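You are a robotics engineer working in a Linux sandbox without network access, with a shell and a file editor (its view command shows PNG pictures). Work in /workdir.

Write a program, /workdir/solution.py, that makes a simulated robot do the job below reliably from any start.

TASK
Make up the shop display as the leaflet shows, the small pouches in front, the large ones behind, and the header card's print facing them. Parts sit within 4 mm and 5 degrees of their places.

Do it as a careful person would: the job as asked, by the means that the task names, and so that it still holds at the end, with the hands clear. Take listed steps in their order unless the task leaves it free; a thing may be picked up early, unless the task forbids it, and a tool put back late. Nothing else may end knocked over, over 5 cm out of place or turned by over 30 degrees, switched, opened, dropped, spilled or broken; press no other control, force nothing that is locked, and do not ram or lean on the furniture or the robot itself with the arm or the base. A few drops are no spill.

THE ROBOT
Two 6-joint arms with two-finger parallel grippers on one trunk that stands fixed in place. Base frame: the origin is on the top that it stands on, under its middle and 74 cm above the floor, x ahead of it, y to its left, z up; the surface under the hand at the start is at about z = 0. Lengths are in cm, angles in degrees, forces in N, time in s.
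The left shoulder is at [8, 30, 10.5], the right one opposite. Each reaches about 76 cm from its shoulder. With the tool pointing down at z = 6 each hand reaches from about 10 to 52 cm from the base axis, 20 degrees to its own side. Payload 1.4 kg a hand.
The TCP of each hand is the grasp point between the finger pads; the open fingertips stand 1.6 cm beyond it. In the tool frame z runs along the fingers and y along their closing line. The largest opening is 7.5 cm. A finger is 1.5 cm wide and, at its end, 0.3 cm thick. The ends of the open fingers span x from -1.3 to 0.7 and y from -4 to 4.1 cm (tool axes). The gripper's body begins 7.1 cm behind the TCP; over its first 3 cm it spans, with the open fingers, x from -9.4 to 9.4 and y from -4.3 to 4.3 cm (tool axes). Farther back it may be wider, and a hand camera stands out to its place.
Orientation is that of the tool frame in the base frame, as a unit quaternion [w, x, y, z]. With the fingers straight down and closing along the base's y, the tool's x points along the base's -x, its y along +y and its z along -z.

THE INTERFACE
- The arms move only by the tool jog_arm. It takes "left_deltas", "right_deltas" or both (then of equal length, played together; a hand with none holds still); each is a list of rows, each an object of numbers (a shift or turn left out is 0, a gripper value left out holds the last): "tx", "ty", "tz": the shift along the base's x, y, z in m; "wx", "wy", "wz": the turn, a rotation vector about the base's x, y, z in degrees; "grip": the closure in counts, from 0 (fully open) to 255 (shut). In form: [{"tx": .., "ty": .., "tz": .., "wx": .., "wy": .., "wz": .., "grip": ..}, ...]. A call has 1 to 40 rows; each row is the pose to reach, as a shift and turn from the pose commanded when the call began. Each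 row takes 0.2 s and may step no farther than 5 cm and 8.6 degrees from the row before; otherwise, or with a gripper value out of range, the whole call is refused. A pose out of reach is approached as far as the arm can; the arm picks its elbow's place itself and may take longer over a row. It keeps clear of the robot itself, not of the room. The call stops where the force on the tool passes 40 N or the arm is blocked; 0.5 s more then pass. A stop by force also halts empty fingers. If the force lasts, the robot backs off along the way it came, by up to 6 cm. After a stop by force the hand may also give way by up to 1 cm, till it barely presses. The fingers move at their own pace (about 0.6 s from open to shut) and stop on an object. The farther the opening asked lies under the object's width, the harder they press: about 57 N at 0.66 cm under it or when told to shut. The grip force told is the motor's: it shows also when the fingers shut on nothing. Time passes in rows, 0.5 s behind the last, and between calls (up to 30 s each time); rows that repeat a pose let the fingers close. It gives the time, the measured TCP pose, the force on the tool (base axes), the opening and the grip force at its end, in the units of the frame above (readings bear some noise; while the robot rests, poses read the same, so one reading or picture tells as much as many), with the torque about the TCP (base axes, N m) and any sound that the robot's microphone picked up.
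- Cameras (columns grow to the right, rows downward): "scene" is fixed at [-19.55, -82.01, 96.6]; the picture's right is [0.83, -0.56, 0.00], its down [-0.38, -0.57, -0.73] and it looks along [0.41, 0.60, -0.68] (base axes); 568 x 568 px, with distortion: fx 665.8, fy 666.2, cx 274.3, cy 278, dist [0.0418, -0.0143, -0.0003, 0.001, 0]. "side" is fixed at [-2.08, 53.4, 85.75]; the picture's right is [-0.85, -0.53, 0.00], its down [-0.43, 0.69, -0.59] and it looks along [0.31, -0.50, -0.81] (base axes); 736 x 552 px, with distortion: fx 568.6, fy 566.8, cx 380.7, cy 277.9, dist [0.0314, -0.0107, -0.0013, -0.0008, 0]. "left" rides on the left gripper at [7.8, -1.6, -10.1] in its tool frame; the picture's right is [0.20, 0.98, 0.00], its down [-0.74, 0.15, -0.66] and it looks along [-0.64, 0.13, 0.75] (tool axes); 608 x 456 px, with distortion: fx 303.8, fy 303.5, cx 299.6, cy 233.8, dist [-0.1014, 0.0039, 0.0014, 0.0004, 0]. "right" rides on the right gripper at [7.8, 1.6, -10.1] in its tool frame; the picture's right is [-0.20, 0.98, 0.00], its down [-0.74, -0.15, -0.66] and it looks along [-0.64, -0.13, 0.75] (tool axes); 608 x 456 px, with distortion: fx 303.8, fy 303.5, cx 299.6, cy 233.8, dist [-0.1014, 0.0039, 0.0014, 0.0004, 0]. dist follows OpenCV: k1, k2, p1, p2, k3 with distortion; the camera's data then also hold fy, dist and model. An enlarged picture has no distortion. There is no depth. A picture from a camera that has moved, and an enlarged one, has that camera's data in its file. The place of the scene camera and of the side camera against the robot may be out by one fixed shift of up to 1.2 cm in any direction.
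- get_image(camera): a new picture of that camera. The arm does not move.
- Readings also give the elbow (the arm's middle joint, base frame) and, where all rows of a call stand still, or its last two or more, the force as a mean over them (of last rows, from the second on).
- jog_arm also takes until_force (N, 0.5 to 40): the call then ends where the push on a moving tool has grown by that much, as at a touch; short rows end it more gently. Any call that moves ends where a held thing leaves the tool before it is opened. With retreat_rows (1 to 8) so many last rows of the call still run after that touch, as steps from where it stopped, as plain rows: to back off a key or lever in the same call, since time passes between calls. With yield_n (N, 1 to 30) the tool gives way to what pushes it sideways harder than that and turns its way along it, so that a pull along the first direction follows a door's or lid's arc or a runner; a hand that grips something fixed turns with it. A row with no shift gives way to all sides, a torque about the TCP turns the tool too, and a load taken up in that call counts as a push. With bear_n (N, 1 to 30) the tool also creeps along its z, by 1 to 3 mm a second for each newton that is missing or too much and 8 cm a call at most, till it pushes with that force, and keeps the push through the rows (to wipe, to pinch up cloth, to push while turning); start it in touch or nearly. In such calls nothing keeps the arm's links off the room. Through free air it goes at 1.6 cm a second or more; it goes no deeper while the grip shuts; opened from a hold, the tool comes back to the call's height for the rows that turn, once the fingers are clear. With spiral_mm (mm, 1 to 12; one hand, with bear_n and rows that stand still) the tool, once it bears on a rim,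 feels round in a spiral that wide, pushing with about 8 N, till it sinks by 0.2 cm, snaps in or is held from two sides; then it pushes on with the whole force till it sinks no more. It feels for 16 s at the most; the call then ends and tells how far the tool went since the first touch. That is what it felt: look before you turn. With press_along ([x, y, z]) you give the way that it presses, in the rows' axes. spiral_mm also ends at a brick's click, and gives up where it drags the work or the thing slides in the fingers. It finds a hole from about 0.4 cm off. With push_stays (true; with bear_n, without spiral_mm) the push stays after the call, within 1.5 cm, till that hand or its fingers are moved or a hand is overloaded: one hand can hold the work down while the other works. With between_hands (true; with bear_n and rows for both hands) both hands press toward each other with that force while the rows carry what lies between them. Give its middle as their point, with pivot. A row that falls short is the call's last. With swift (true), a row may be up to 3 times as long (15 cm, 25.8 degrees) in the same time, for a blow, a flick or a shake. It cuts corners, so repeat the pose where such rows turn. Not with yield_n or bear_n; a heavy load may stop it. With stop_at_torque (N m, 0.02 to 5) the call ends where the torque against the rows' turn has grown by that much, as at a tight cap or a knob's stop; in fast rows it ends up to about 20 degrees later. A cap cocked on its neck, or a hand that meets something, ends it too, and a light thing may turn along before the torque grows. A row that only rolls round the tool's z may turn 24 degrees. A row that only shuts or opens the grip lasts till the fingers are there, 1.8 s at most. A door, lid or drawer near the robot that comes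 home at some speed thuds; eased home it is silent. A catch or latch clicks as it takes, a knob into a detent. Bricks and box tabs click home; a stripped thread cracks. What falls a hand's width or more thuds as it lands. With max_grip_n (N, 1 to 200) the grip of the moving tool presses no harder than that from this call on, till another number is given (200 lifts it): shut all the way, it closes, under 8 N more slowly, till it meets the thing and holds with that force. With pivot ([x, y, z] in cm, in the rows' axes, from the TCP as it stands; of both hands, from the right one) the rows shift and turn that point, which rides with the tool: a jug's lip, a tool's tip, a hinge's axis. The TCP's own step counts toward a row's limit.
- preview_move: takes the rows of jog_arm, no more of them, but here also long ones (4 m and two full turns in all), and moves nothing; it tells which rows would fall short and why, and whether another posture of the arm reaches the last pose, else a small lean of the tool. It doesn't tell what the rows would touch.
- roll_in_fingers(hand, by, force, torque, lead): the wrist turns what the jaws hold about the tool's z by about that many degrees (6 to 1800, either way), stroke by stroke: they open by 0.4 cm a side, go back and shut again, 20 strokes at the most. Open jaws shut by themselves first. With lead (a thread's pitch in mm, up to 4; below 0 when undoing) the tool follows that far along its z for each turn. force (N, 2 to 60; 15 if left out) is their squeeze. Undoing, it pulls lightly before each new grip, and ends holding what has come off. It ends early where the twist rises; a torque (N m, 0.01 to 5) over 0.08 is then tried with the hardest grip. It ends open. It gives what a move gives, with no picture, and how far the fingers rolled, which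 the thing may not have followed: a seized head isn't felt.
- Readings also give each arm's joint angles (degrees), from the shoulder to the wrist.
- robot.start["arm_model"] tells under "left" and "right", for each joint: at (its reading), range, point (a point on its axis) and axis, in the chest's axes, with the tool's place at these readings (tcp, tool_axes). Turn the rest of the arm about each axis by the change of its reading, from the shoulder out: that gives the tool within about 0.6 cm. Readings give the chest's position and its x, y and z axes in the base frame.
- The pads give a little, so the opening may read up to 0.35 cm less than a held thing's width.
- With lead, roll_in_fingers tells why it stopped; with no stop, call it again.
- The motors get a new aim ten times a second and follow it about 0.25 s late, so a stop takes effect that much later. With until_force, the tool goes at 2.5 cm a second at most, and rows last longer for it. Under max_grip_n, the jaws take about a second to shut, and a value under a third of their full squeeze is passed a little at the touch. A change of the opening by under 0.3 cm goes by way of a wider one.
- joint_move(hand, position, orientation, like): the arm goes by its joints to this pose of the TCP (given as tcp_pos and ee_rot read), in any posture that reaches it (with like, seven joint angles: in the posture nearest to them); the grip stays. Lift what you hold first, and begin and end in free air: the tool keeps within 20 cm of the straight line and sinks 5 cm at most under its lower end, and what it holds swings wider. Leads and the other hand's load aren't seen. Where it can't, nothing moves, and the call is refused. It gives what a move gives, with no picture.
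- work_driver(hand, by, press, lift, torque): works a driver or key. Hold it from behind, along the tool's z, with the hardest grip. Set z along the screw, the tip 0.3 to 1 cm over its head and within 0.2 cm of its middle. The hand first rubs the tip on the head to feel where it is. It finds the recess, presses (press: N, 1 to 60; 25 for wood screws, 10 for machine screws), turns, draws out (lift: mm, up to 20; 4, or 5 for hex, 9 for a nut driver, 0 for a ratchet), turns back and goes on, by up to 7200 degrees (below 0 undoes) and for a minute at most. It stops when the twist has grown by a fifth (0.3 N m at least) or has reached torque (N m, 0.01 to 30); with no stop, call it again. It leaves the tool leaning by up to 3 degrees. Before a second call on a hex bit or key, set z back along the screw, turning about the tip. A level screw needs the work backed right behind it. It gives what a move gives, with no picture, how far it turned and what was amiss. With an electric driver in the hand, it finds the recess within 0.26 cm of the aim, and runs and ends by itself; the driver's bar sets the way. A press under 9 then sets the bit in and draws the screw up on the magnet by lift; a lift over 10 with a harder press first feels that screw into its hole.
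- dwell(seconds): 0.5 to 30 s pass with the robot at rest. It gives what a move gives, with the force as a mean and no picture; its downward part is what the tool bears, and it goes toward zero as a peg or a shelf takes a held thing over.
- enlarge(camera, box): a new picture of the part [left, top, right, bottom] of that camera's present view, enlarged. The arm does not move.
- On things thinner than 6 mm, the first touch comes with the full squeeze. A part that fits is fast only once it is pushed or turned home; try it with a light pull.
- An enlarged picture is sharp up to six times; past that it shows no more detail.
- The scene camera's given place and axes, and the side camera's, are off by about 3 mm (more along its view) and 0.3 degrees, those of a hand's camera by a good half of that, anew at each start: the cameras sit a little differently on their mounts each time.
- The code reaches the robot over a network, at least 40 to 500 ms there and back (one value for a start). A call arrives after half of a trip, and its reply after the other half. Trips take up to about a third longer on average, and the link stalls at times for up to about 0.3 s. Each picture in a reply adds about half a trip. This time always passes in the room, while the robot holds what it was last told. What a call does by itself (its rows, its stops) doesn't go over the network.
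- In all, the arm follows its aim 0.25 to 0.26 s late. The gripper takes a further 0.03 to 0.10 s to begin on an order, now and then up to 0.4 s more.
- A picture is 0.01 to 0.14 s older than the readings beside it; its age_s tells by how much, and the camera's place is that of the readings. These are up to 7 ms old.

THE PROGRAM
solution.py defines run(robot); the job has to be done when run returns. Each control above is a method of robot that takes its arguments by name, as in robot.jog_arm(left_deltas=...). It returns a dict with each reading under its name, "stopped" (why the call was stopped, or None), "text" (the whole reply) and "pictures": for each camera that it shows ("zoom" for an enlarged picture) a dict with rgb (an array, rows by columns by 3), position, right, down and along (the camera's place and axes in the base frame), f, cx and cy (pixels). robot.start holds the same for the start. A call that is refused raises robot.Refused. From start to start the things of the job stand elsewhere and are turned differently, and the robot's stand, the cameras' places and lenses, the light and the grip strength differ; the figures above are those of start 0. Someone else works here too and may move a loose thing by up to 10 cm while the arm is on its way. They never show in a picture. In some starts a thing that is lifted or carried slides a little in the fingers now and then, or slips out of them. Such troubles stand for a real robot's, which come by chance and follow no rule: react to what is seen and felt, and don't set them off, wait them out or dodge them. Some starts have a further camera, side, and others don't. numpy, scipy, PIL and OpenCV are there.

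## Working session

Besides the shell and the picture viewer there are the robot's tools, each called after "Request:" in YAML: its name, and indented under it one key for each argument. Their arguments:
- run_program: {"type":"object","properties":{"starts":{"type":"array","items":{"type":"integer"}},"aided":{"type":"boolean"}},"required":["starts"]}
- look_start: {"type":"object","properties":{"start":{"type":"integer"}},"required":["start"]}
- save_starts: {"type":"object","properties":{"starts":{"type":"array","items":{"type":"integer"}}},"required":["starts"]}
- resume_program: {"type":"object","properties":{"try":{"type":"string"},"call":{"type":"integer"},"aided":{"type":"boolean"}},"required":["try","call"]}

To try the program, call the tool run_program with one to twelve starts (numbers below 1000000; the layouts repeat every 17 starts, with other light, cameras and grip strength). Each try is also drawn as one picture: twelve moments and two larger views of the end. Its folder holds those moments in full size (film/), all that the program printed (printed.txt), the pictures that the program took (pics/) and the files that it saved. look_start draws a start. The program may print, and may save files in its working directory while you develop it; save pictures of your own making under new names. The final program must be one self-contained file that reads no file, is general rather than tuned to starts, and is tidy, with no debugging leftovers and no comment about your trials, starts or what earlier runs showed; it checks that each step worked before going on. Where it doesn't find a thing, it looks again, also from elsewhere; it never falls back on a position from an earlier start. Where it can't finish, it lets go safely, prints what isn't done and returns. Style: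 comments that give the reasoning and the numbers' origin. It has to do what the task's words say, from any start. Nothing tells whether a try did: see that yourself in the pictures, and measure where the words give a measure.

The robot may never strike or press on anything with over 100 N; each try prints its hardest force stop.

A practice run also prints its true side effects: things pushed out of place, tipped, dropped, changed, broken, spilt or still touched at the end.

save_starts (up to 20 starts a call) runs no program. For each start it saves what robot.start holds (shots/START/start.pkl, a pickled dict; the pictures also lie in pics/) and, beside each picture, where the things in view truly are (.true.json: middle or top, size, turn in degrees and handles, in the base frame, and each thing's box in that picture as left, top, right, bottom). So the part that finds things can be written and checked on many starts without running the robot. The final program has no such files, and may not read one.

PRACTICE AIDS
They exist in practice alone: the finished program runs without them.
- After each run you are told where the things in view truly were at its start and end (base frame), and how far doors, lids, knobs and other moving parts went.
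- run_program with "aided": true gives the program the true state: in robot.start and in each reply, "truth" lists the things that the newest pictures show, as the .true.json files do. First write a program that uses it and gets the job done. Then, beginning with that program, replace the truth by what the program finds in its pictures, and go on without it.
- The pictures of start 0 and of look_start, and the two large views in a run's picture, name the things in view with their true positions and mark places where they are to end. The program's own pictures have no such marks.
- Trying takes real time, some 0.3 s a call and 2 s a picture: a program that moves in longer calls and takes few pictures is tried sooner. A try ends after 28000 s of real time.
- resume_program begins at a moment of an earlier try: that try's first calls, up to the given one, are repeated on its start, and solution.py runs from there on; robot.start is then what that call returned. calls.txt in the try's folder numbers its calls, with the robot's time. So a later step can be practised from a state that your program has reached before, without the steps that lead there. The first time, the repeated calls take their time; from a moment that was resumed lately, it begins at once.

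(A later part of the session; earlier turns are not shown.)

```bash
cd /workdir && ls -la . src dev exp && wc -l src/*.py
```

```text
.:
total 96
drwxr-xr-x 10 agent agent  4096 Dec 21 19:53 .
drwxr-xr-x 22 root  root   4096 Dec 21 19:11 ..
-rw-r--r--  1 agent agent   193 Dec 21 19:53 build.py
drwxr-xr-x  3 agent agent  4096 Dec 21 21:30 dev
drwxr-xr-x  2 agent agent  4096 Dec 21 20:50 exp
drwxr-xr-x  2 agent agent  4096 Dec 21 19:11 pics
drwxr-xr-x 25 agent agent  4096 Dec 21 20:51 runs
drwxr-xr-x 19 agent agent  4096 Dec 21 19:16 shots
-rw-r--r--  1 agent agent 48687 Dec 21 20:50 solution.py
drwxr-xr-x  2 agent agent  4096 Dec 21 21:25 src
drwxr-xr-x  3 agent agent  4096 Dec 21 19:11 start0
drwxr-xr-x  2 agent agent  4096 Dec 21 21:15 w

dev:
total 128
drwxr-xr-x  3 agent agent 4096 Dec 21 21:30 .
drwxr-xr-x 10 agent agent 4096 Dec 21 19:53 ..
drwxr-xr-x  2 agent agent 4096 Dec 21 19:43 __pycache__
-rw-r--r--  1 agent agent 1754 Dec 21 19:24 bot0.py
-rw-r--r--  1 agent agent 1078 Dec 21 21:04 c1.py
-rw-r--r--  1 agent agent 2234 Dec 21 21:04 c2.py
-rw-r--r--  1 agent agent  767 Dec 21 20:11 c3.py
-rw-r--r--  1 agent agent  482 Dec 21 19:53 dry.py
-rw-r--r--  1 agent agent 2268 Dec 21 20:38 f1.py
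-rw-r--r--  1 agent agent 1241 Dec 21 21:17 f2.py
-rw-r--r--  1 agent agent 1467 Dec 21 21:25 g1.py
-rw-r--r--  1 agent agent  890 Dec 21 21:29 g2.py
-rw-r--r--  1 agent agent 1736 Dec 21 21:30 g3.py
-rw-r--r--  1 agent agent 1494 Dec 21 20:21 k1.py
-rw-r--r--  1 agent agent  765 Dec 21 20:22 k2.py
-rw-r--r--  1 agent agent 2463 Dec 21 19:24 kin.py
-rw-r--r--  1 agent agent 1558 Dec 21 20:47 l1.py
-rw-r--r--  1 agent agent 1300 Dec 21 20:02 lib.py
-rw-r--r--  1 agent agent 1280 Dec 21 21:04 m1.py
-rw-r--r--  1 agent agent 1402 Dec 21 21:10 m2.py
-rw-r--r--  1 agent agent 1000 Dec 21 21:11 m3.py
-rw-r--r--  1 agent agent  849 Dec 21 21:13 m4.py
-rw-r--r--  1 agent agent 1174 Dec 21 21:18 m5.py
-rw-r--r--  1 agent agent  298 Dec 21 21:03 p1.py
-rw-r--r--  1 agent agent  996 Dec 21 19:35 t1.py
-rw-r--r--  1 agent agent 1426 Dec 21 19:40 t2.py
-rw-r--r--  1 agent agent 2917 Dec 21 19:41 t3.py
-rw-r--r--  1 agent agent 2402 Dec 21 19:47 t4.py
-rw-r--r--  1 agent agent 1199 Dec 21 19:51 t5.py
-rw-r--r--  1 agent agent 9848 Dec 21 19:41 vis.py

exp:
total 16
drwxr-xr-x  2 agent agent 4096 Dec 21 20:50 .
drwxr-xr-x 10 agent agent 4096 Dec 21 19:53 ..
-rw-r--r--  1 agent agent 2940 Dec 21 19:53 cal.py
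-rw-r--r--  1 agent agent 1684 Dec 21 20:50 fine.py

src:
total 112
drwxr-xr-x  2 agent agent  4096 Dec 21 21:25 .
drwxr-xr-x 10 agent agent  4096 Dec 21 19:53 ..
-rw-r--r--  1 agent agent  5440 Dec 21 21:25 a_base.py
-rw-r--r--  1 agent agent 11681 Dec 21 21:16 b_models.py
-rw-r--r--  1 agent agent 12848 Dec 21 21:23 c_vision.py
-rw-r--r--  1 agent agent 11714 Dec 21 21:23 d_find.py
-rw-r--r--  1 agent agent  7659 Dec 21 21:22 e_plan.py
-rw-r--r--  1 agent agent  9602 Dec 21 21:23 f_arm.py
-rw-r--r--  1 agent agent 10756 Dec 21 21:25 g_bench.py
-rw-r--r--  1 agent agent  5999 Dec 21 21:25 h_survey.py
-rw-r--r--  1 agent agent 13627 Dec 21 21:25 i_handle.py
  169 src/a_base.py
  216 src/b_models.py
  228 src/c_vision.py
  225 src/d_find.py
  139 src/e_plan.py
  187 src/f_arm.py
  203 src/g_bench.py
  118 src/h_survey.py
  267 src/i_handle.py
 1752 total
```

```bash
cd /workdir && cat src/a_base.py src/b_models.py
```

```text
"""Make up the shop display: dividers, pouches and header card, in the leaflet's order.

Lengths are in cm, angles in radians (DEG converts), poses are 4 x 4 matrices in the base frame.
"""
import itertools
from collections import namedtuple

import cv2
import numpy as np
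from scipy.spatial import ConvexHull
from scipy.spatial.transform import Rotation

DEG = np.pi / 180
UP = np.array([0.0, 0.0, 1.0])
RNG = np.random.default_rng(0)


class Trouble(Exception):
    """A step didn't go as planned."""


# ---------------------------------------------------------------------------------- poses

def rot(vector):
    return cv2.Rodrigues(np.asarray(vector, float))[0]


def rotvec(R):
    return Rotation.from_matrix(R[:3, :3]).as_rotvec()


def pose(R=None, p=(0, 0, 0)):
    T = np.eye(4)
    if R is not None:
        T[:3, :3] = R
    T[:3, 3] = p
    return T


def shift(x=0.0, y=0.0, z=0.0):
    return pose(p=(x, y, z))


def turn(axis, angle):
    """Turn about coordinate axis 0, 1 or 2; an array of angles gives a stack of poses."""
    c, s = np.cos(angle), np.sin(angle)
    T = np.zeros(np.shape(angle) + (4, 4))
    i, j = (axis + 1) % 3, (axis + 2) % 3
    T[..., axis, axis] = T[..., 3, 3] = 1
    T[..., i, i] = T[..., j, j] = c
    T[..., i, j], T[..., j, i] = -s, s
    return T


def shifts(points):
    """A stack of pure shifts."""
    T = np.tile(np.eye(4), np.shape(points)[:-1] + (1, 1))
    T[..., :3, 3] = points
    return T


def planar(x, y, yaw=0.0):
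    return shift(x, y) @ turn(2, yaw)


def heading(T):
    return np.arctan2(T[1, 0], T[0, 0])


def flatten(T):
    return planar(T[0, 3], T[1, 3], heading(T))


def slant(T):
    """Angle between the frame's z axis and the vertical."""
    return np.arccos(np.clip(T[2, 2], -1, 1))


def inv(T):
    return pose(T[:3, :3].T, -T[:3, :3].T @ T[:3, 3])


def apply(T, points):
    return np.asarray(points, float) @ T[:3, :3].T + T[:3, 3]


def twist(x, centre):
    """Shift by x[:3] and turn by the rotation vector x[3:] about centre."""
    R = rot(x[3:])
    return pose(R, centre + x[:3] - R @ centre)


def difference(A, B):
    """Shift and rotation vector that take pose A to pose B."""
    return np.r_[B[:3, 3] - A[:3, 3], rotvec(B[:3, :3] @ A[:3, :3].T)]


def between(A, B, step=1.0, angle=4 * DEG):
    """Poses on the straight way from A (left out) to B."""
    d = difference(A, B)
    n = int(max(norm(d[:3]) / step, norm(d[3:]) / angle)) + 1
    return [twist(d * i / n, A[:3, 3]) @ A for i in range(1, n + 1)]


def norm(v):
    return np.linalg.norm(v, axis=-1)


def unit(v):
    return v / (norm(v)[..., None] + 1e-12)


def spread(cm, degrees, frame=None):
    """Covariance of a twist from its standard deviations along and about the frame's axes."""
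    root = np.diag(np.r_[np.broadcast_to(cm, 3), np.broadcast_to(degrees, 3) * DEG] + 1e-6)
    if frame is not None:
        root = np.kron(np.eye(2), frame[:3, :3]) @ root
    return root @ root.T


# ----------------------------------------------------------------------------- kinematics
# Link lengths and ranges are those of robot.start["arm_model"]. The six angles here are base,
# shoulder, elbow, wrist pitch, wrist yaw and roll, with the same signs for both arms.

ARM_BASE = {"left": shift(6.0, 30.0, 10.5), "right": shift(6.0, -30.0, 10.5)}
LIMITS = np.array([[-148, 148], [-88, 118], [-88, 85], [-88, 88], [-88, 88], [-118, 118]]) * DEG
JOINT_AXIS = (2, 1, 1, 1, 2, 0)
SHOULDER, UPPER_ARM, FOREARM, WRIST = 2.0, 26.4, (24.5, 6.0), 7.4
JOINT_STEP = [shift(), shift(SHOULDER), shift(z=UPPER_ARM), shift(FOREARM[0], 0, FOREARM[1]),
              shift(WRIST), shift()]
TOOL_OFFSET = np.array([4.4, 0.0, 16.63])
TOOL_TURN = turn(1, np.pi / 2)


def links(base, q):
    """Frames of the six links and the tool, for one set of angles or a stack of them."""
    T, frames = base, []
    for i in range(6):
        T = T @ JOINT_STEP[i] @ turn(JOINT_AXIS[i], q[..., i])
        frames.append(T)
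    return np.stack(frames + [T @ TOOL_TURN @ shift(*TOOL_OFFSET)], -3)


def forward(base, q):
    return links(base, q)[..., 6, :, :]


def inverse(base, T):
    """Angles (elbow up) that give the tool pose T, or a stack of them; NaN if out of reach."""
    wrist = inv(base) @ T @ shift(*-TOOL_OFFSET) @ TOOL_TURN.T
    x, y, z = np.moveaxis(wrist[..., :3, 3], -1, 0)
    swing = np.arctan2(y, x)
    M = turn(2, -swing) @ wrist
    pitch, yaw = np.arctan2(-M[..., 2, 0], M[..., 0, 0]), np.arcsin(np.clip(M[..., 1, 0], -1, 1))
    N = turn(2, -yaw) @ turn(1, -pitch) @ M
    r, h = np.hypot(x, y) - SHOULDER - WRIST * np.cos(pitch), z + WRIST * np.sin(pitch)
    d, fore = np.hypot(r, h), np.hypot(*FOREARM)
    d = np.where((d > 3) & (d < UPPER_ARM + fore - 0.3), d, np.nan)
    shoulder = np.arctan2(r, h) - np.arccos((UPPER_ARM ** 2 + d * d - fore ** 2) / (2 * UPPER_ARM * d))
    slope = (np.arctan2(UPPER_ARM * np.cos(shoulder) - h, r - UPPER_ARM * np.sin(shoulder))
             + np.arctan2(FOREARM[1], FOREARM[0]))
    return np.stack([swing, shoulder, slope - shoulder, (pitch - slope + np.pi) % (2 * np.pi) - np.pi, yaw,
                     np.arctan2(N[..., 2, 1], N[..., 1, 1])], -1)


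def pointing(yaw, tilt=0.0, lean=0.0):
    """Tool with the fingers down and its camera looking toward the heading yaw. tilt swings the
    fingertips toward that heading, lean along their closing line."""
    return turn(2, yaw) @ turn(1, -tilt) @ turn(0, lean) @ turn(1, np.pi)
# ------------------------------------------------------------------- models of the things

TABLE, WOOD, WHITE, NAVY, BLUE, ORANGE, RED, GREEN, UNKNOWN, PAPER, ROOM, INK = range(12)
# How each surface differs from the grey table: log brightness, warmth, greenness (see tones).
LOOK = np.array([[0, 0, 0], [0, 0.27, 0.01], [0.3, 0.05, 0], [-0.7, -0.4, -0.05], [-0.4, -0.5, -0.14],
                 [-0.1, 0.52, -0.1], [-0.45, 0.55, -0.29], [-0.2, 0.14, 0.33], [0, 0, 0], [0.4, 0.03, 0]])


def prism(outline, axis, low, high, material=WOOD):
    """A convex outline (in the other two axes, in their order) drawn out along an axis, as
    eight bounding planes, a material and its edges."""
    n, flat = len(outline), [a for a in range(3) if a != axis]
    corners = np.zeros((2, n, 3))
    corners[:, :, flat] = outline
    corners[0, :, axis], corners[1, :, axis] = sorted((low, high))
    following = np.roll(corners, -1, 1)
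    planes = np.tile([0.0, 0.0, 0.0, 1e3], (8, 1))
    normals = unit(np.cross(following[0] - corners[0], np.eye(3)[axis]))
    normals *= np.sign(((corners[0] - corners[0].mean(0)) * normals).sum(1))[:, None]
    planes[:n] = np.c_[normals, (normals * corners[0]).sum(1)]
    planes[n, [axis, 3]], planes[n + 1, [axis, 3]] = (-1, -min(low, high)), (1, max(low, high))
    edges = np.concatenate([np.stack([corners, following], 2).reshape(-1, 2, 3), corners.swapaxes(0, 1)])
    return planes, material, edges


def block(x, y, z, material=WOOD):
    return prism([(x[0], y[0]), (x[1], y[0]), (x[1], y[1]), (x[0], y[1])], 2, *z, material)


class Solid:
    """A thing made of prisms. If its front is given, that is the material of its -y faces."""

    def __init__(self, parts, front=None):
        self.planes = np.array([part[0] for part in parts], np.float32)
        self.materials = np.array([part[1] for part in parts])
        self.edges = np.concatenate([part[2] for part in parts])
        self.low, self.high = self.edges.min((0, 1)), self.edges.max((0, 1))
        self.front = front

    def lines(self, eye):
        return self.edges

    def skin(self, step):
        """Rows of point, normal times area and material, spread over its bounding box."""
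        rows = []
        for axis, side in itertools.product(range(3), (-1, 1)):
            count = np.maximum(np.rint((self.high - self.low) / step), 1)
            count[axis] = 1
            size = (self.high - self.low) / count
            material = self.front if self.front is not None and (axis, side) == (1, -1) else self.materials[0]
            if np.delete(size, axis).min() > 2 * CARD:
                for index in np.ndindex(*count.astype(int)):
                    point = self.low + (np.add(index, 0.5) + side * np.eye(3)[axis] / 2) * size
                    rows.append([*point, *(side * np.eye(3)[axis] * size.prod() / size[axis]), material])
        return np.array(rows)

    def cast(self, eye, rays):
        """Distance (inf for a miss), material and normal where the rays first meet it."""
        normals = self.planes[..., :3].swapaxes(0, 1)
        slope = (normals.reshape(-1, 3) @ rays.T.astype(np.float32)).reshape(8, -1, len(rays))
        slope[np.abs(slope) < 1e-7] = 1e-7
        t = (self.planes[..., 3].T - normals @ eye.astype(np.float32))[..., None] / slope
        enter, leave = np.where(slope < 0, t, -1e9), np.where(slope > 0, t, 1e9).min(0)
        first = enter.max(0)
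        first = np.where((first < leave) & (first > 0), first, np.inf)
        part, ray = first.argmin(0), np.arange(len(rays))
        normal, material = normals[enter[:, part, ray].argmax(0), part], self.materials[part]
        if self.front is not None:
            material = np.where(normal[:, 1] < -0.9, self.front, material)
        return first[part, ray], material, normal


class Round:
    """A thing of stacked cones round z; the profile lists (z, radius, material from there up)."""

    def __init__(self, profile):
        self.z, self.r, self.materials = (np.array(column) for column in zip(*profile))
        self.slope = np.diff(self.r) / np.diff(self.z)
        self.low = np.array([-self.r.max(), -self.r.max(), self.z[0]])
        self.high = np.array([self.r.max(), self.r.max(), self.z[-1]])

    def lines(self, eye):
        """Its rings, and the two outlines of each cone as seen from the eye."""
        def at(i, angle):
            return np.stack(np.broadcast_arrays(self.r[i] * np.cos(angle), self.r[i] * np.sin(angle), self.z[i]), -1)

        rings = at(np.arange(len(self.z))[:, None], np.linspace(0, 2 * np.pi, 37))
        cone = np.arange(len(self.slope))
        cosine = (self.r[:-1] + self.slope * (eye[2] - self.z[:-1])) / np.hypot(eye[0], eye[1])
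        cone = cone[np.abs(cosine) < 1]
        angles = np.arctan2(eye[1], eye[0]) + np.arccos(cosine[cone]) * np.array([[-1], [1]])
        return np.concatenate([np.stack([rings[:, :-1], rings[:, 1:]], 2).reshape(-1, 2, 3),
                               np.stack([at(cone, angles), at(cone + 1, angles)], 2).reshape(-1, 2, 3)])

    def skin(self, step):
        rows = []
        for z0, z1, r0, r1, material in zip(self.z, self.z[1:], self.r, self.r[1:], self.materials):
            rings = max(round(np.hypot(z1 - z0, r1 - r0) / step), 1)
            for u in (np.arange(rings) + 0.5) / rings:
                z, r = z0 + u * (z1 - z0), r0 + u * (r1 - r0)
                count = max(round(2 * np.pi * r / step), 2)
                for angle in (np.arange(count) + len(rows) * 0.618) * 2 * np.pi / count:
                    out = np.array([np.cos(angle), np.sin(angle), 0])
                    normal = ((z1 - z0) * out + (r0 - r1) * UP) * 2 * np.pi * r / count / rings
                    rows.append([*(r * out + z * UP), *normal, material])
        return np.array(rows)

    def cast(self, eye, rays):
        k, r = self.slope[:, None], (self.r[:-1] + self.slope * (eye[2] - self.z[:-1]))[:, None]
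        a = (rays[:, :2] ** 2).sum(1) - (k * rays[:, 2]) ** 2
        b = rays[:, :2] @ eye[:2] - r * k * rays[:, 2]
        with np.errstate(invalid="ignore", divide="ignore"):
            t = (-b - np.sqrt(b * b - a * (eye[:2] @ eye[:2] - r * r))) / a
            z = eye[2] + t * rays[:, 2]
            t = np.where((z >= self.z[:-1, None]) & (z <= self.z[1:, None]) & (t > 0), t, np.inf)
        # Shading is too uneven on cloth to be foretold, so no normal is given.
        return t.min(0), self.materials[t.argmin(0)], np.zeros_like(rays)


# Sizes below were measured in close-up pictures.
# Tray frame: origin under its middle, x along it, +y toward the header's slot.
TRAY_X, TRAY_Y, TRAY_HEIGHT, WALL, FLOOR = 13.4, 10.45, 4.4, 0.6, 0.6
GUIDE_Y, CROSS_X, SLOT_Y = (-3.517, 2.817), (-6.4, 0.0, 6.4), 9.65
ROW_Y, COLUMN_X = (-6.7, -0.35, 6.0), (-9.6, -3.2, 3.2, 9.6)
CARD, DIVIDER_HEIGHT = 0.3, 3.8
# Rack frame: origin under its middle, x along the cards, +y toward the header card.
RACK_FLOOR, RACK_PITCH = 0.8, 3.6
POUCH_RADIUS, POUCH_HEIGHTS = 2.2, (7.2, 9.0, 10.8)
COLOURS = {BLUE: "blue", ORANGE: "orange", RED: "red", GREEN: "green"}
LEAFLET_HALF, LEAFLET_LENGTH, LEAFLET_LEAN, LEAFLET_FOOT = 21.0, 30.3, 30 * DEG, 20.5


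def make_tray():
    def lip(back, face, bottom):
        """Cross-section of a rib or wall with a lead-in chamfer on its face."""
        return [(back, bottom), (face, bottom), (face, TRAY_HEIGHT - 0.45),
                (face - np.sign(face - back) * 0.23, TRAY_HEIGHT), (back, TRAY_HEIGHT)]

    x, y, z = TRAY_X - WALL, TRAY_Y - WALL, (0, TRAY_HEIGHT)
    parts = [block((-x, x), (-TRAY_Y, -y), z), block((-x, x), (-y, y), (0, FLOOR)),
             prism(lip(TRAY_Y, y, 0), 0, -x, x), prism(lip(SLOT_Y - 0.5, SLOT_Y - 0.2, FLOOR), 0, -x, x)]
    for end in (-1, 1):
        parts.append(block((end * x, end * TRAY_X), (-TRAY_Y, TRAY_Y), z))
        parts += [prism(lip(guide + side * 0.6, guide + side * 0.2, FLOOR), 0, end * x, end * (x - 0.6))
                  for guide in GUIDE_Y for side in (-1, 1)]
    parts.append(block((-x, x), (-TRAY_Y - 0.004, -TRAY_Y), (0.6, 3.9), WHITE))
    parts += [block((column - 2.9, column + 2.9), (-TRAY_Y - 0.008, -TRAY_Y), (1.05, 3.45), colour)
              for column, colour in zip(COLUMN_X, COLOURS)]
    return Solid(parts)


def make_divider(half, slots, slots_up, material):
    """Card frame: origin in the middle of the lower edge, x along it, z up."""
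    top, root, mouth = DIVIDER_HEIGHT, DIVIDER_HEIGHT - 1.95, DIVIDER_HEIGHT - 0.44
    outlines, ends = [[(-half, 0), (half, 0), (half, root), (-half, root)]], [-half, *slots, half]
    for a, b in zip(ends, ends[1:]):
        left = [(a, top), (a, root)] if a == -half else [(a + 0.4, top), (a + 0.19, mouth), (a + 0.19, root)]
        right = [(b, root), (b, top)] if b == half else [(b - 0.19, root), (b - 0.19, mouth), (b - 0.4, top)]
        outlines.append(left + right)
    return Solid([prism([(x, z if slots_up else top - z) for x, z in outline], 1, -CARD / 2, CARD / 2, material)
                  for outline in outlines])


def make_rack():
    parts = [block((-7.4, 7.4), (-10.2, 10.2), (0, RACK_FLOOR))]
    for y, end, side in itertools.product((np.arange(6) - 2.5) * RACK_PITCH, (-1, 1), (-1, 1)):
        parts.append(block((end * 4.7, end * 6.8), (y + side * 0.2, y + side * 0.8), (RACK_FLOOR, 2.28)))
    return Solid(parts)


def make_pouch(height, colour):
    """Pouch frame: origin in the middle of its foot, z up. The white band and the gathered top
    are alike in all sizes."""
    top = [(4.14, 2.19, WHITE), (1.86, POUCH_RADIUS, colour), (1.35, 2.1, colour), (1.0, 1.84, colour),
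           (0.55, 0.85, colour), (0.01, 0.9, colour), (0, 0, colour)]
    return Round([(0, 0, colour), (0.01, 1.86, colour), (0.3, 2.17, colour)]
                 + [(height - below, radius, material) for below, radius, material in top])


def make_leaflet():
    """Leaflet frame: origin under the middle of its lower edge, x away from the reader."""
    x, z = LEAFLET_LENGTH * np.sin(LEAFLET_LEAN), LEAFLET_LENGTH * np.cos(LEAFLET_LEAN)
    return Solid([prism([(-0.3, 0.1), (0.1, 0), (x + 0.1, z), (x - 0.3, z + 0.1)], 1, -LEAFLET_HALF, LEAFLET_HALF, PAPER)])


TRAY, RACK, LEAFLET = make_tray(), make_rack(), make_leaflet()
LONG = make_divider(12.7, CROSS_X, True, WOOD)
SHORT = make_divider(9.4, (-3.167, 3.167), False, WHITE)
HEADER = Solid([block((-12.6, 12.6), (-CARD / 2, CARD / 2), (0, 16.5))], front=NAVY)
# The cards as they stand in the rack; the tall header leans back by 3 degrees.
RACKED = [(card, shift(0, (i - 2.5) * RACK_PITCH, RACK_FLOOR) @ turn(0, -3 * DEG * (card is HEADER)))
          for i, card in enumerate([SHORT] * 3 + [LONG] * 2 + [HEADER])]


# The mast between the arms, as rods (end, end, radius).
MAST = [((0, 0, 0), (0, 0, 6), 5.5), ((1, 0, 9), (-15, 0, 54), 2.4), ((-15.5, 0, 55), (-17.5, 0, 62), 3.3)]


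def cast(things, eye, rays):
    """Distance, material and normal of what each ray meets first among (solid, pose) pairs."""
    distance, material = np.full(len(rays), np.inf), np.full(len(rays), TABLE)
    normal = np.zeros_like(rays)
    for solid, T in things:
        origin, local = apply(inv(T), eye), rays @ T[:3, :3] + 1e-9
        t = (np.stack([solid.low - 0.01, solid.high + 0.01]) - origin)[:, None] / local
        near = np.flatnonzero(t.min(0).max(1) < np.minimum(t.max(0).min(1), distance))
        if len(near):
            t, m, n = solid.cast(origin, local[near])
            nearer = t < distance[near]
            hit = near[nearer]
            distance[hit], material[hit], normal[hit] = t[nearer], m[nearer], n[nearer] @ T[:3, :3].T
    return distance, material, normal


def moved(M, things):
    return [(solid, M @ T) for solid, T in things]
```

```bash
cd /workdir && cat src/c_vision.py
```

```text
# ------------------------------------------------------------- fitting models to pictures

TONE_WEIGHT = np.array([1.0, 2.0, 2.0])


def tones(rgb):
    """Log brightness, warmth and greenness; the 30 keeps dark grain from reading as colour."""
    total = rgb.sum(-1) + 30
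    red, green, blue = rgb[..., 0], rgb[..., 1], rgb[..., 2]
    return np.stack([np.log(total), (red - blue) / total, (green - (red + blue) / 2) / total], -1)


def picture_pose(picture):
    u, _, vt = np.linalg.svd(np.array([picture["right"], picture["down"], picture["along"]], float).T)
    return pose(u @ vt, picture["position"])


class View:
    """A picture, its camera's pose T, and the pixels that the robot itself covers."""

    def __init__(self, picture, T=None):
        self.rgb = picture["rgb"]
        self.height, self.width = self.rgb.shape[:2]
        self.focal = np.array([picture["f"], picture.get("fy", picture["f"])], float)
        self.centre = np.array([picture["cx"], picture["cy"]], float)
        self.dist = np.array(picture.get("dist", np.zeros(5)), float)
        self.T = picture_pose(picture) if T is None else T
        self.smooth = cv2.GaussianBlur(self.rgb.astype(np.float32), (0, 0), 0.7)
        self.covered = np.zeros((self.height, self.width), np.uint8)

    @property
    def eye(self):
        return self.T[:3, 3]

    def project(self, points):
        """Pixels and depths."""
        Q = (points - self.eye) @ self.T[:3, :3]
        x, y = Q[..., 0] / np.maximum(Q[..., 2], 0.5), Q[..., 1] / np.maximum(Q[..., 2], 0.5)
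        k1, k2, p1, p2, _ = self.dist
        r2 = np.minimum(x * x + y * y, 2.5)
        gain = 1 + k1 * r2 + k2 * r2 * r2
        bent = np.stack([x * gain + 2 * p1 * x * y + p2 * (r2 + 2 * x * x),
                         y * gain + 2 * p2 * x * y + p1 * (r2 + 2 * y * y)], -1)
        return bent * self.focal + self.centre, Q[..., 2]

    def rays(self, pixels):
        xy = cv2.undistortPoints(((pixels - self.centre) / self.focal).reshape(-1, 1, 2), np.eye(3), self.dist)
        return unit(np.c_[xy[:, 0], np.ones(len(xy))] @ self.T[:3, :3].T)

    def lookup(self, image, pixels):
        column = np.clip(np.rint(pixels[..., 0]), 0, self.width - 1).astype(int)
        return image[np.clip(np.rint(pixels[..., 1]), 0, self.height - 1).astype(int), column]

    def shows(self, points, border=4):
        """The points' pixels, and whether they are in the picture and not covered."""
        pixels, depth = self.project(points)
        inside = (pixels > border).all(-1) & (pixels < np.array([self.width, self.height]) - 1 - border).all(-1)
        return pixels, inside & (depth > 2) & (self.lookup(self.covered, pixels) == 0)

    def cover_spheres(self, centres, radii):
        around = np.linspace(0, 2 * np.pi, 12, endpoint=False)[:, None]
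        for centre, radius in zip(centres, radii):
            sight = unit(centre - self.eye)
            a = unit(np.cross(sight, self.T[:3, 1]))
            self.cover_hull(centre + radius * (np.cos(around) * a + np.sin(around) * np.cross(sight, a)))

    def cover_hull(self, points):
        pixels, depth = self.project(points)
        if depth.min() > 1:
            cv2.fillConvexPoly(self.covered, cv2.convexHull(np.rint(pixels).astype(np.int32)), 1)

    def cover_gripper(self, tool, opening, pad=0.2):
        """The camera's own fingers and body, as convex pieces with a margin for the mount."""
        # Finger sections: z, x from, x to, thickness.
        sections = [(1.6, -0.65, 0.65, 0.27), (-1.3, -3.0, 0.7, 0.65), (-6.8, -8.5, 0.7, 2.7), (-8.5, -10, 0.7, 2.7)]
        for side, pair in itertools.product((-1, 1), zip(sections, sections[1:])):
            self.cover_hull(apply(tool, [(x, side * (opening / 2 + y), z + pad) for z, a, b, thick in pair
                                         for x in (a - pad, b + pad) for y in (-pad, thick + pad)]))
        self.cover_hull(apply(tool, list(itertools.product((-6, 1), (-4.6, 4.6), (-6.2, -10.5)))))


class Edges:
    """Points along the visible edges of some things, each with the direction across it in the
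    picture and the change of tone that is expected in that direction."""

    def __init__(self, view, targets, others=(), gap=5):
        lines = np.concatenate([apply(T, solid.lines(apply(inv(T), view.eye))) for solid, T in targets])
        along = lines[:, 1] - lines[:, 0]
        ends = view.project(lines)[0]
        length = np.minimum(norm(ends[:, 1] - ends[:, 0]), norm(along) * view.focal[0] / 6)
        count = np.minimum(length / gap + (np.arange(len(lines)) * 0.618) % 1, 300).astype(int)
        line = np.repeat(np.arange(len(lines)), count)
        share = (np.arange(len(line)) - np.repeat(np.cumsum(count) - count, count) + 0.5) / count[line]
        points = lines[line, 0] + along[line] * share[:, None]
        keep = np.unique(np.rint(points / 0.03).astype(int) @ (1, 1 << 16, 1 << 32), return_index=True)[1]
        keep = keep[view.shows(points[keep])[1]]
        points, along = points[keep], unit(along[line[keep]])

        # An edge shows where the rays just to either side of it meet different surfaces.
        reach, sight = norm(points - view.eye), unit(points - view.eye)
        across = unit(np.cross(sight, along))
        (near_a, mat_a, normal_a), (near_b, mat_b, normal_b) = (
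            cast([*targets, *others], view.eye, unit(points + side * 0.012 * across - view.eye)) for side in (-1, 1))
        change = LOOK[mat_b] - LOOK[mat_a]
        # Faces that look up are lighter; wood is lighter or darker than the table by the light.
        change[:, 0] += 0.45 * (normal_b[:, 2] - normal_a[:, 2]) - 0.2 * (norm(normal_b) - norm(normal_a))
        change[(mat_a != mat_b) & (np.minimum(mat_a, mat_b) <= WOOD)
               & ~np.isin(np.maximum(mat_a, mat_b), (WHITE, NAVY, PAPER)), 0] = 0
        change *= TONE_WEIGHT
        with np.errstate(invalid="ignore"):
            # A hollow corner only darkens softly, so it can't be placed.
            hollow = ((np.abs(near_a - near_b) < 0.35) & (mat_a == mat_b)
                      & (((normal_b - normal_a) * across).sum(1) < 0))
        keep = ((np.abs(np.minimum(near_a, near_b) - reach) < 0.35) & ~hollow & (norm(change) > 0.15)
                & (mat_a != UNKNOWN) & (mat_b != UNKNOWN))
        self.view, self.points, self.change = view, points[keep], unit(change[keep])
        self.pixels = view.project(self.points)[0]
        self.along = unit(view.project(self.points + 0.02 * along[keep])[0] - self.pixels)
        sideways = view.project(self.points + 0.02 * across[keep])[0] - self.pixels
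        self.across = unit(sideways - (sideways * self.along).sum(1)[:, None] * self.along)

    def __len__(self):
        return len(self.points)

    def move(self, M):
        self.points = apply(M, self.points)
        self.pixels = self.view.project(self.points)[0]

    def jacobian(self, centre):
        """Pixels across each edge for a unit of each part of a twist about centre."""
        return np.stack([((self.view.project(apply(twist(x, centre), self.points))[0] - self.pixels)
                          * self.across).sum(1) * 1e3 for x in 1e-3 * np.eye(6)], 1)

    def profiles(self, reach, rows=slice(None)):
        """Offsets across the edges in half pixels, and at each the change of tone in the expected
        direction and the plain contrast."""
        offsets, rgb = np.arange(-reach - 1, reach + 1.01, 0.5), 0
        for aside in (-1.5, 0, 1.5):
            at = ((self.pixels[rows] + aside * self.along[rows])[:, None]
                  + self.across[rows, None] * offsets[:, None]).astype(np.float32)
            rgb = rgb + cv2.remap(self.view.smooth, at, None, cv2.INTER_LINEAR, borderMode=cv2.BORDER_REPLICATE) / 3
        tone = tones(rgb) * TONE_WEIGHT
        strength = ((tone[:, 4:] - tone[:, :-4]) * self.change[rows, None]).sum(2)
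        strength *= self.view.lookup(self.view.covered, at[:, 2:-2]) == 0
        return offsets[2:-2], strength.astype(np.float32), norm(rgb[:, 3:-1] - rgb[:, 1:-3])

    def match(self, reach):
        """Offset of the best fitting edge in the picture within reach, and whether there is one."""
        offsets, strength, contrast = self.profiles(reach)
        peak = (strength >= cv2.dilate(strength, np.ones((1, 5)))) & (strength > 0.035)
        peak[:, [0, 1, -2, -1]] = False
        score = peak * np.minimum(strength, 0.2) * np.exp(-0.5 * (offsets / (0.6 * reach)) ** 2)
        row, k = np.arange(len(self)), np.clip(score.argmax(1), 3, len(offsets) - 4)
        k += contrast[row[:, None], k[:, None] + np.arange(-2, 3)].argmax(1) - 2
        a, b, c = (contrast[row, k + i] for i in (-1, 0, 1))
        return offsets[k] + 0.5 * np.clip((a - c) / np.minimum(2 * (a - 2 * b + c), -1e-6), -0.5, 0.5), score.max(1) > 0


def rough_twist(edge_sets, centre, covariance):
    """Search the prior for the twist that lays the most edge points on edges of the pictures:
    random tries, then ever finer ones round the best."""
    root = np.linalg.cholesky(covariance)
    rows = slice(None, None, 1 + sum(map(len, edge_sets)) // 350)
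    J = np.concatenate([edges.jacobian(centre)[rows] @ root for edges in edge_sets]).astype(np.float32)
    scatter = np.percentile(norm(J), 70)
    reach = int(np.clip(3 * scatter, 6, 120))
    strength = np.concatenate([edges.profiles(reach, rows)[1] for edges in edge_sets])
    peak = (strength > 0.042) & (strength >= cv2.dilate(strength, np.ones((1, 5))))
    index, width = np.arange(peak.shape[1]), peak.shape[1]
    before = index - np.maximum.accumulate(np.where(peak, index, -999), 1)
    after = np.minimum.accumulate(np.where(peak, index, 999)[:, ::-1], 1)[:, ::-1] - index
    to_peak = np.minimum(before, after) / 2
    tries, step, tolerance = np.vstack([np.zeros(6), RNG.normal(size=(4000, 6))]), 0.5, max(scatter / 4, 1.2)
    while True:
        table = np.exp(-0.5 * (to_peak / tolerance) ** 2)
        table -= table.mean(1, keepdims=True)
        table[:, [0, -1]] = 0
        column = np.clip(2 * (tries.astype(np.float32) @ J.T + reach) + 0.5, 0, width - 1).astype(int)
        score = table.ravel()[column + np.arange(len(J)) * width].mean(1) - 0.002 * (tries ** 2).sum(1)
        best = tries[np.argsort(-score)[:60]]
        if tolerance <= 1.2 and step < 0.1:
            return root @ best[0]
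        tolerance, step = max(tolerance * 0.75, 1.2), step * 0.72
        shape = np.linalg.cholesky(np.linalg.inv(2 * J.T @ J / len(J) / tolerance ** 2 + np.eye(6) / max(step, 0.15) ** 2))
        tries = np.vstack([best, np.repeat(best, 25, 0) + RNG.normal(size=(1500, 6)) @ shape.T])


class Fit:
    """The rigid move M of the targets that lays their edges on those in the views, given a prior
    covariance about centre. count edge points agree to a pixel; share is their part of all."""

    def __init__(self, views, targets, others, centre, covariance, search=True):
        def sample(x):
            sets = [Edges(view, moved(twist(x, centre), targets), others) for view in views]
            return [edges for edges in sets if len(edges) > 3]

        self.M, self.centre, self.information = np.eye(4), centre, np.zeros((6, 6))
        self.covariance, self.count, self.share, self.expected = covariance, 0, 0.0, 0
        x, prior = np.zeros(6), np.linalg.inv(covariance)
        edge_sets = sample(x)
        if search and edge_sets:
            x = rough_twist(edge_sets, centre, covariance)
            edge_sets = sample(x)
        for reach in (6, 5, 4, 3, 3):
            if reach == 4:
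                edge_sets = sample(x)
            if not edge_sets:
                return
            offsets, found = (np.concatenate(part) for part in zip(*[edges.match(reach) for edges in edge_sets]))
            J = np.concatenate([edges.jacobian(centre + x[:3]) for edges in edge_sets])
            dx = np.zeros(6)
            for _ in range(6):
                # Neighbouring points err alike, so each counts as if it were good to 3 pixels.
                weight = found / (1 + ((offsets - J @ dx) / (0.25 * reach)) ** 2) ** 2 / 9
                information = J.T @ (J * weight[:, None])
                dx = np.linalg.solve(information + prior, J.T @ (weight * offsets) - prior @ x)
            for edges in edge_sets:
                edges.move(twist(dx, centre + x[:3]))
            x = np.r_[x[:3] + dx[:3], rotvec(rot(dx[3:]) @ rot(x[3:]))]
        self.x, self.M, self.information = x, twist(x, centre), information
        self.covariance = np.linalg.inv(information + prior)
        self.expected, self.count = len(found), int((found & (np.abs(offsets - J @ dx) < 1)).sum())
        self.share = self.count / self.expected

    @property
    def good(self):
        """Fits that hold have shares of 0.6 to 0.95, those that miss have under 0.45."""
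        return self.share > 0.52 and self.count > 20
```

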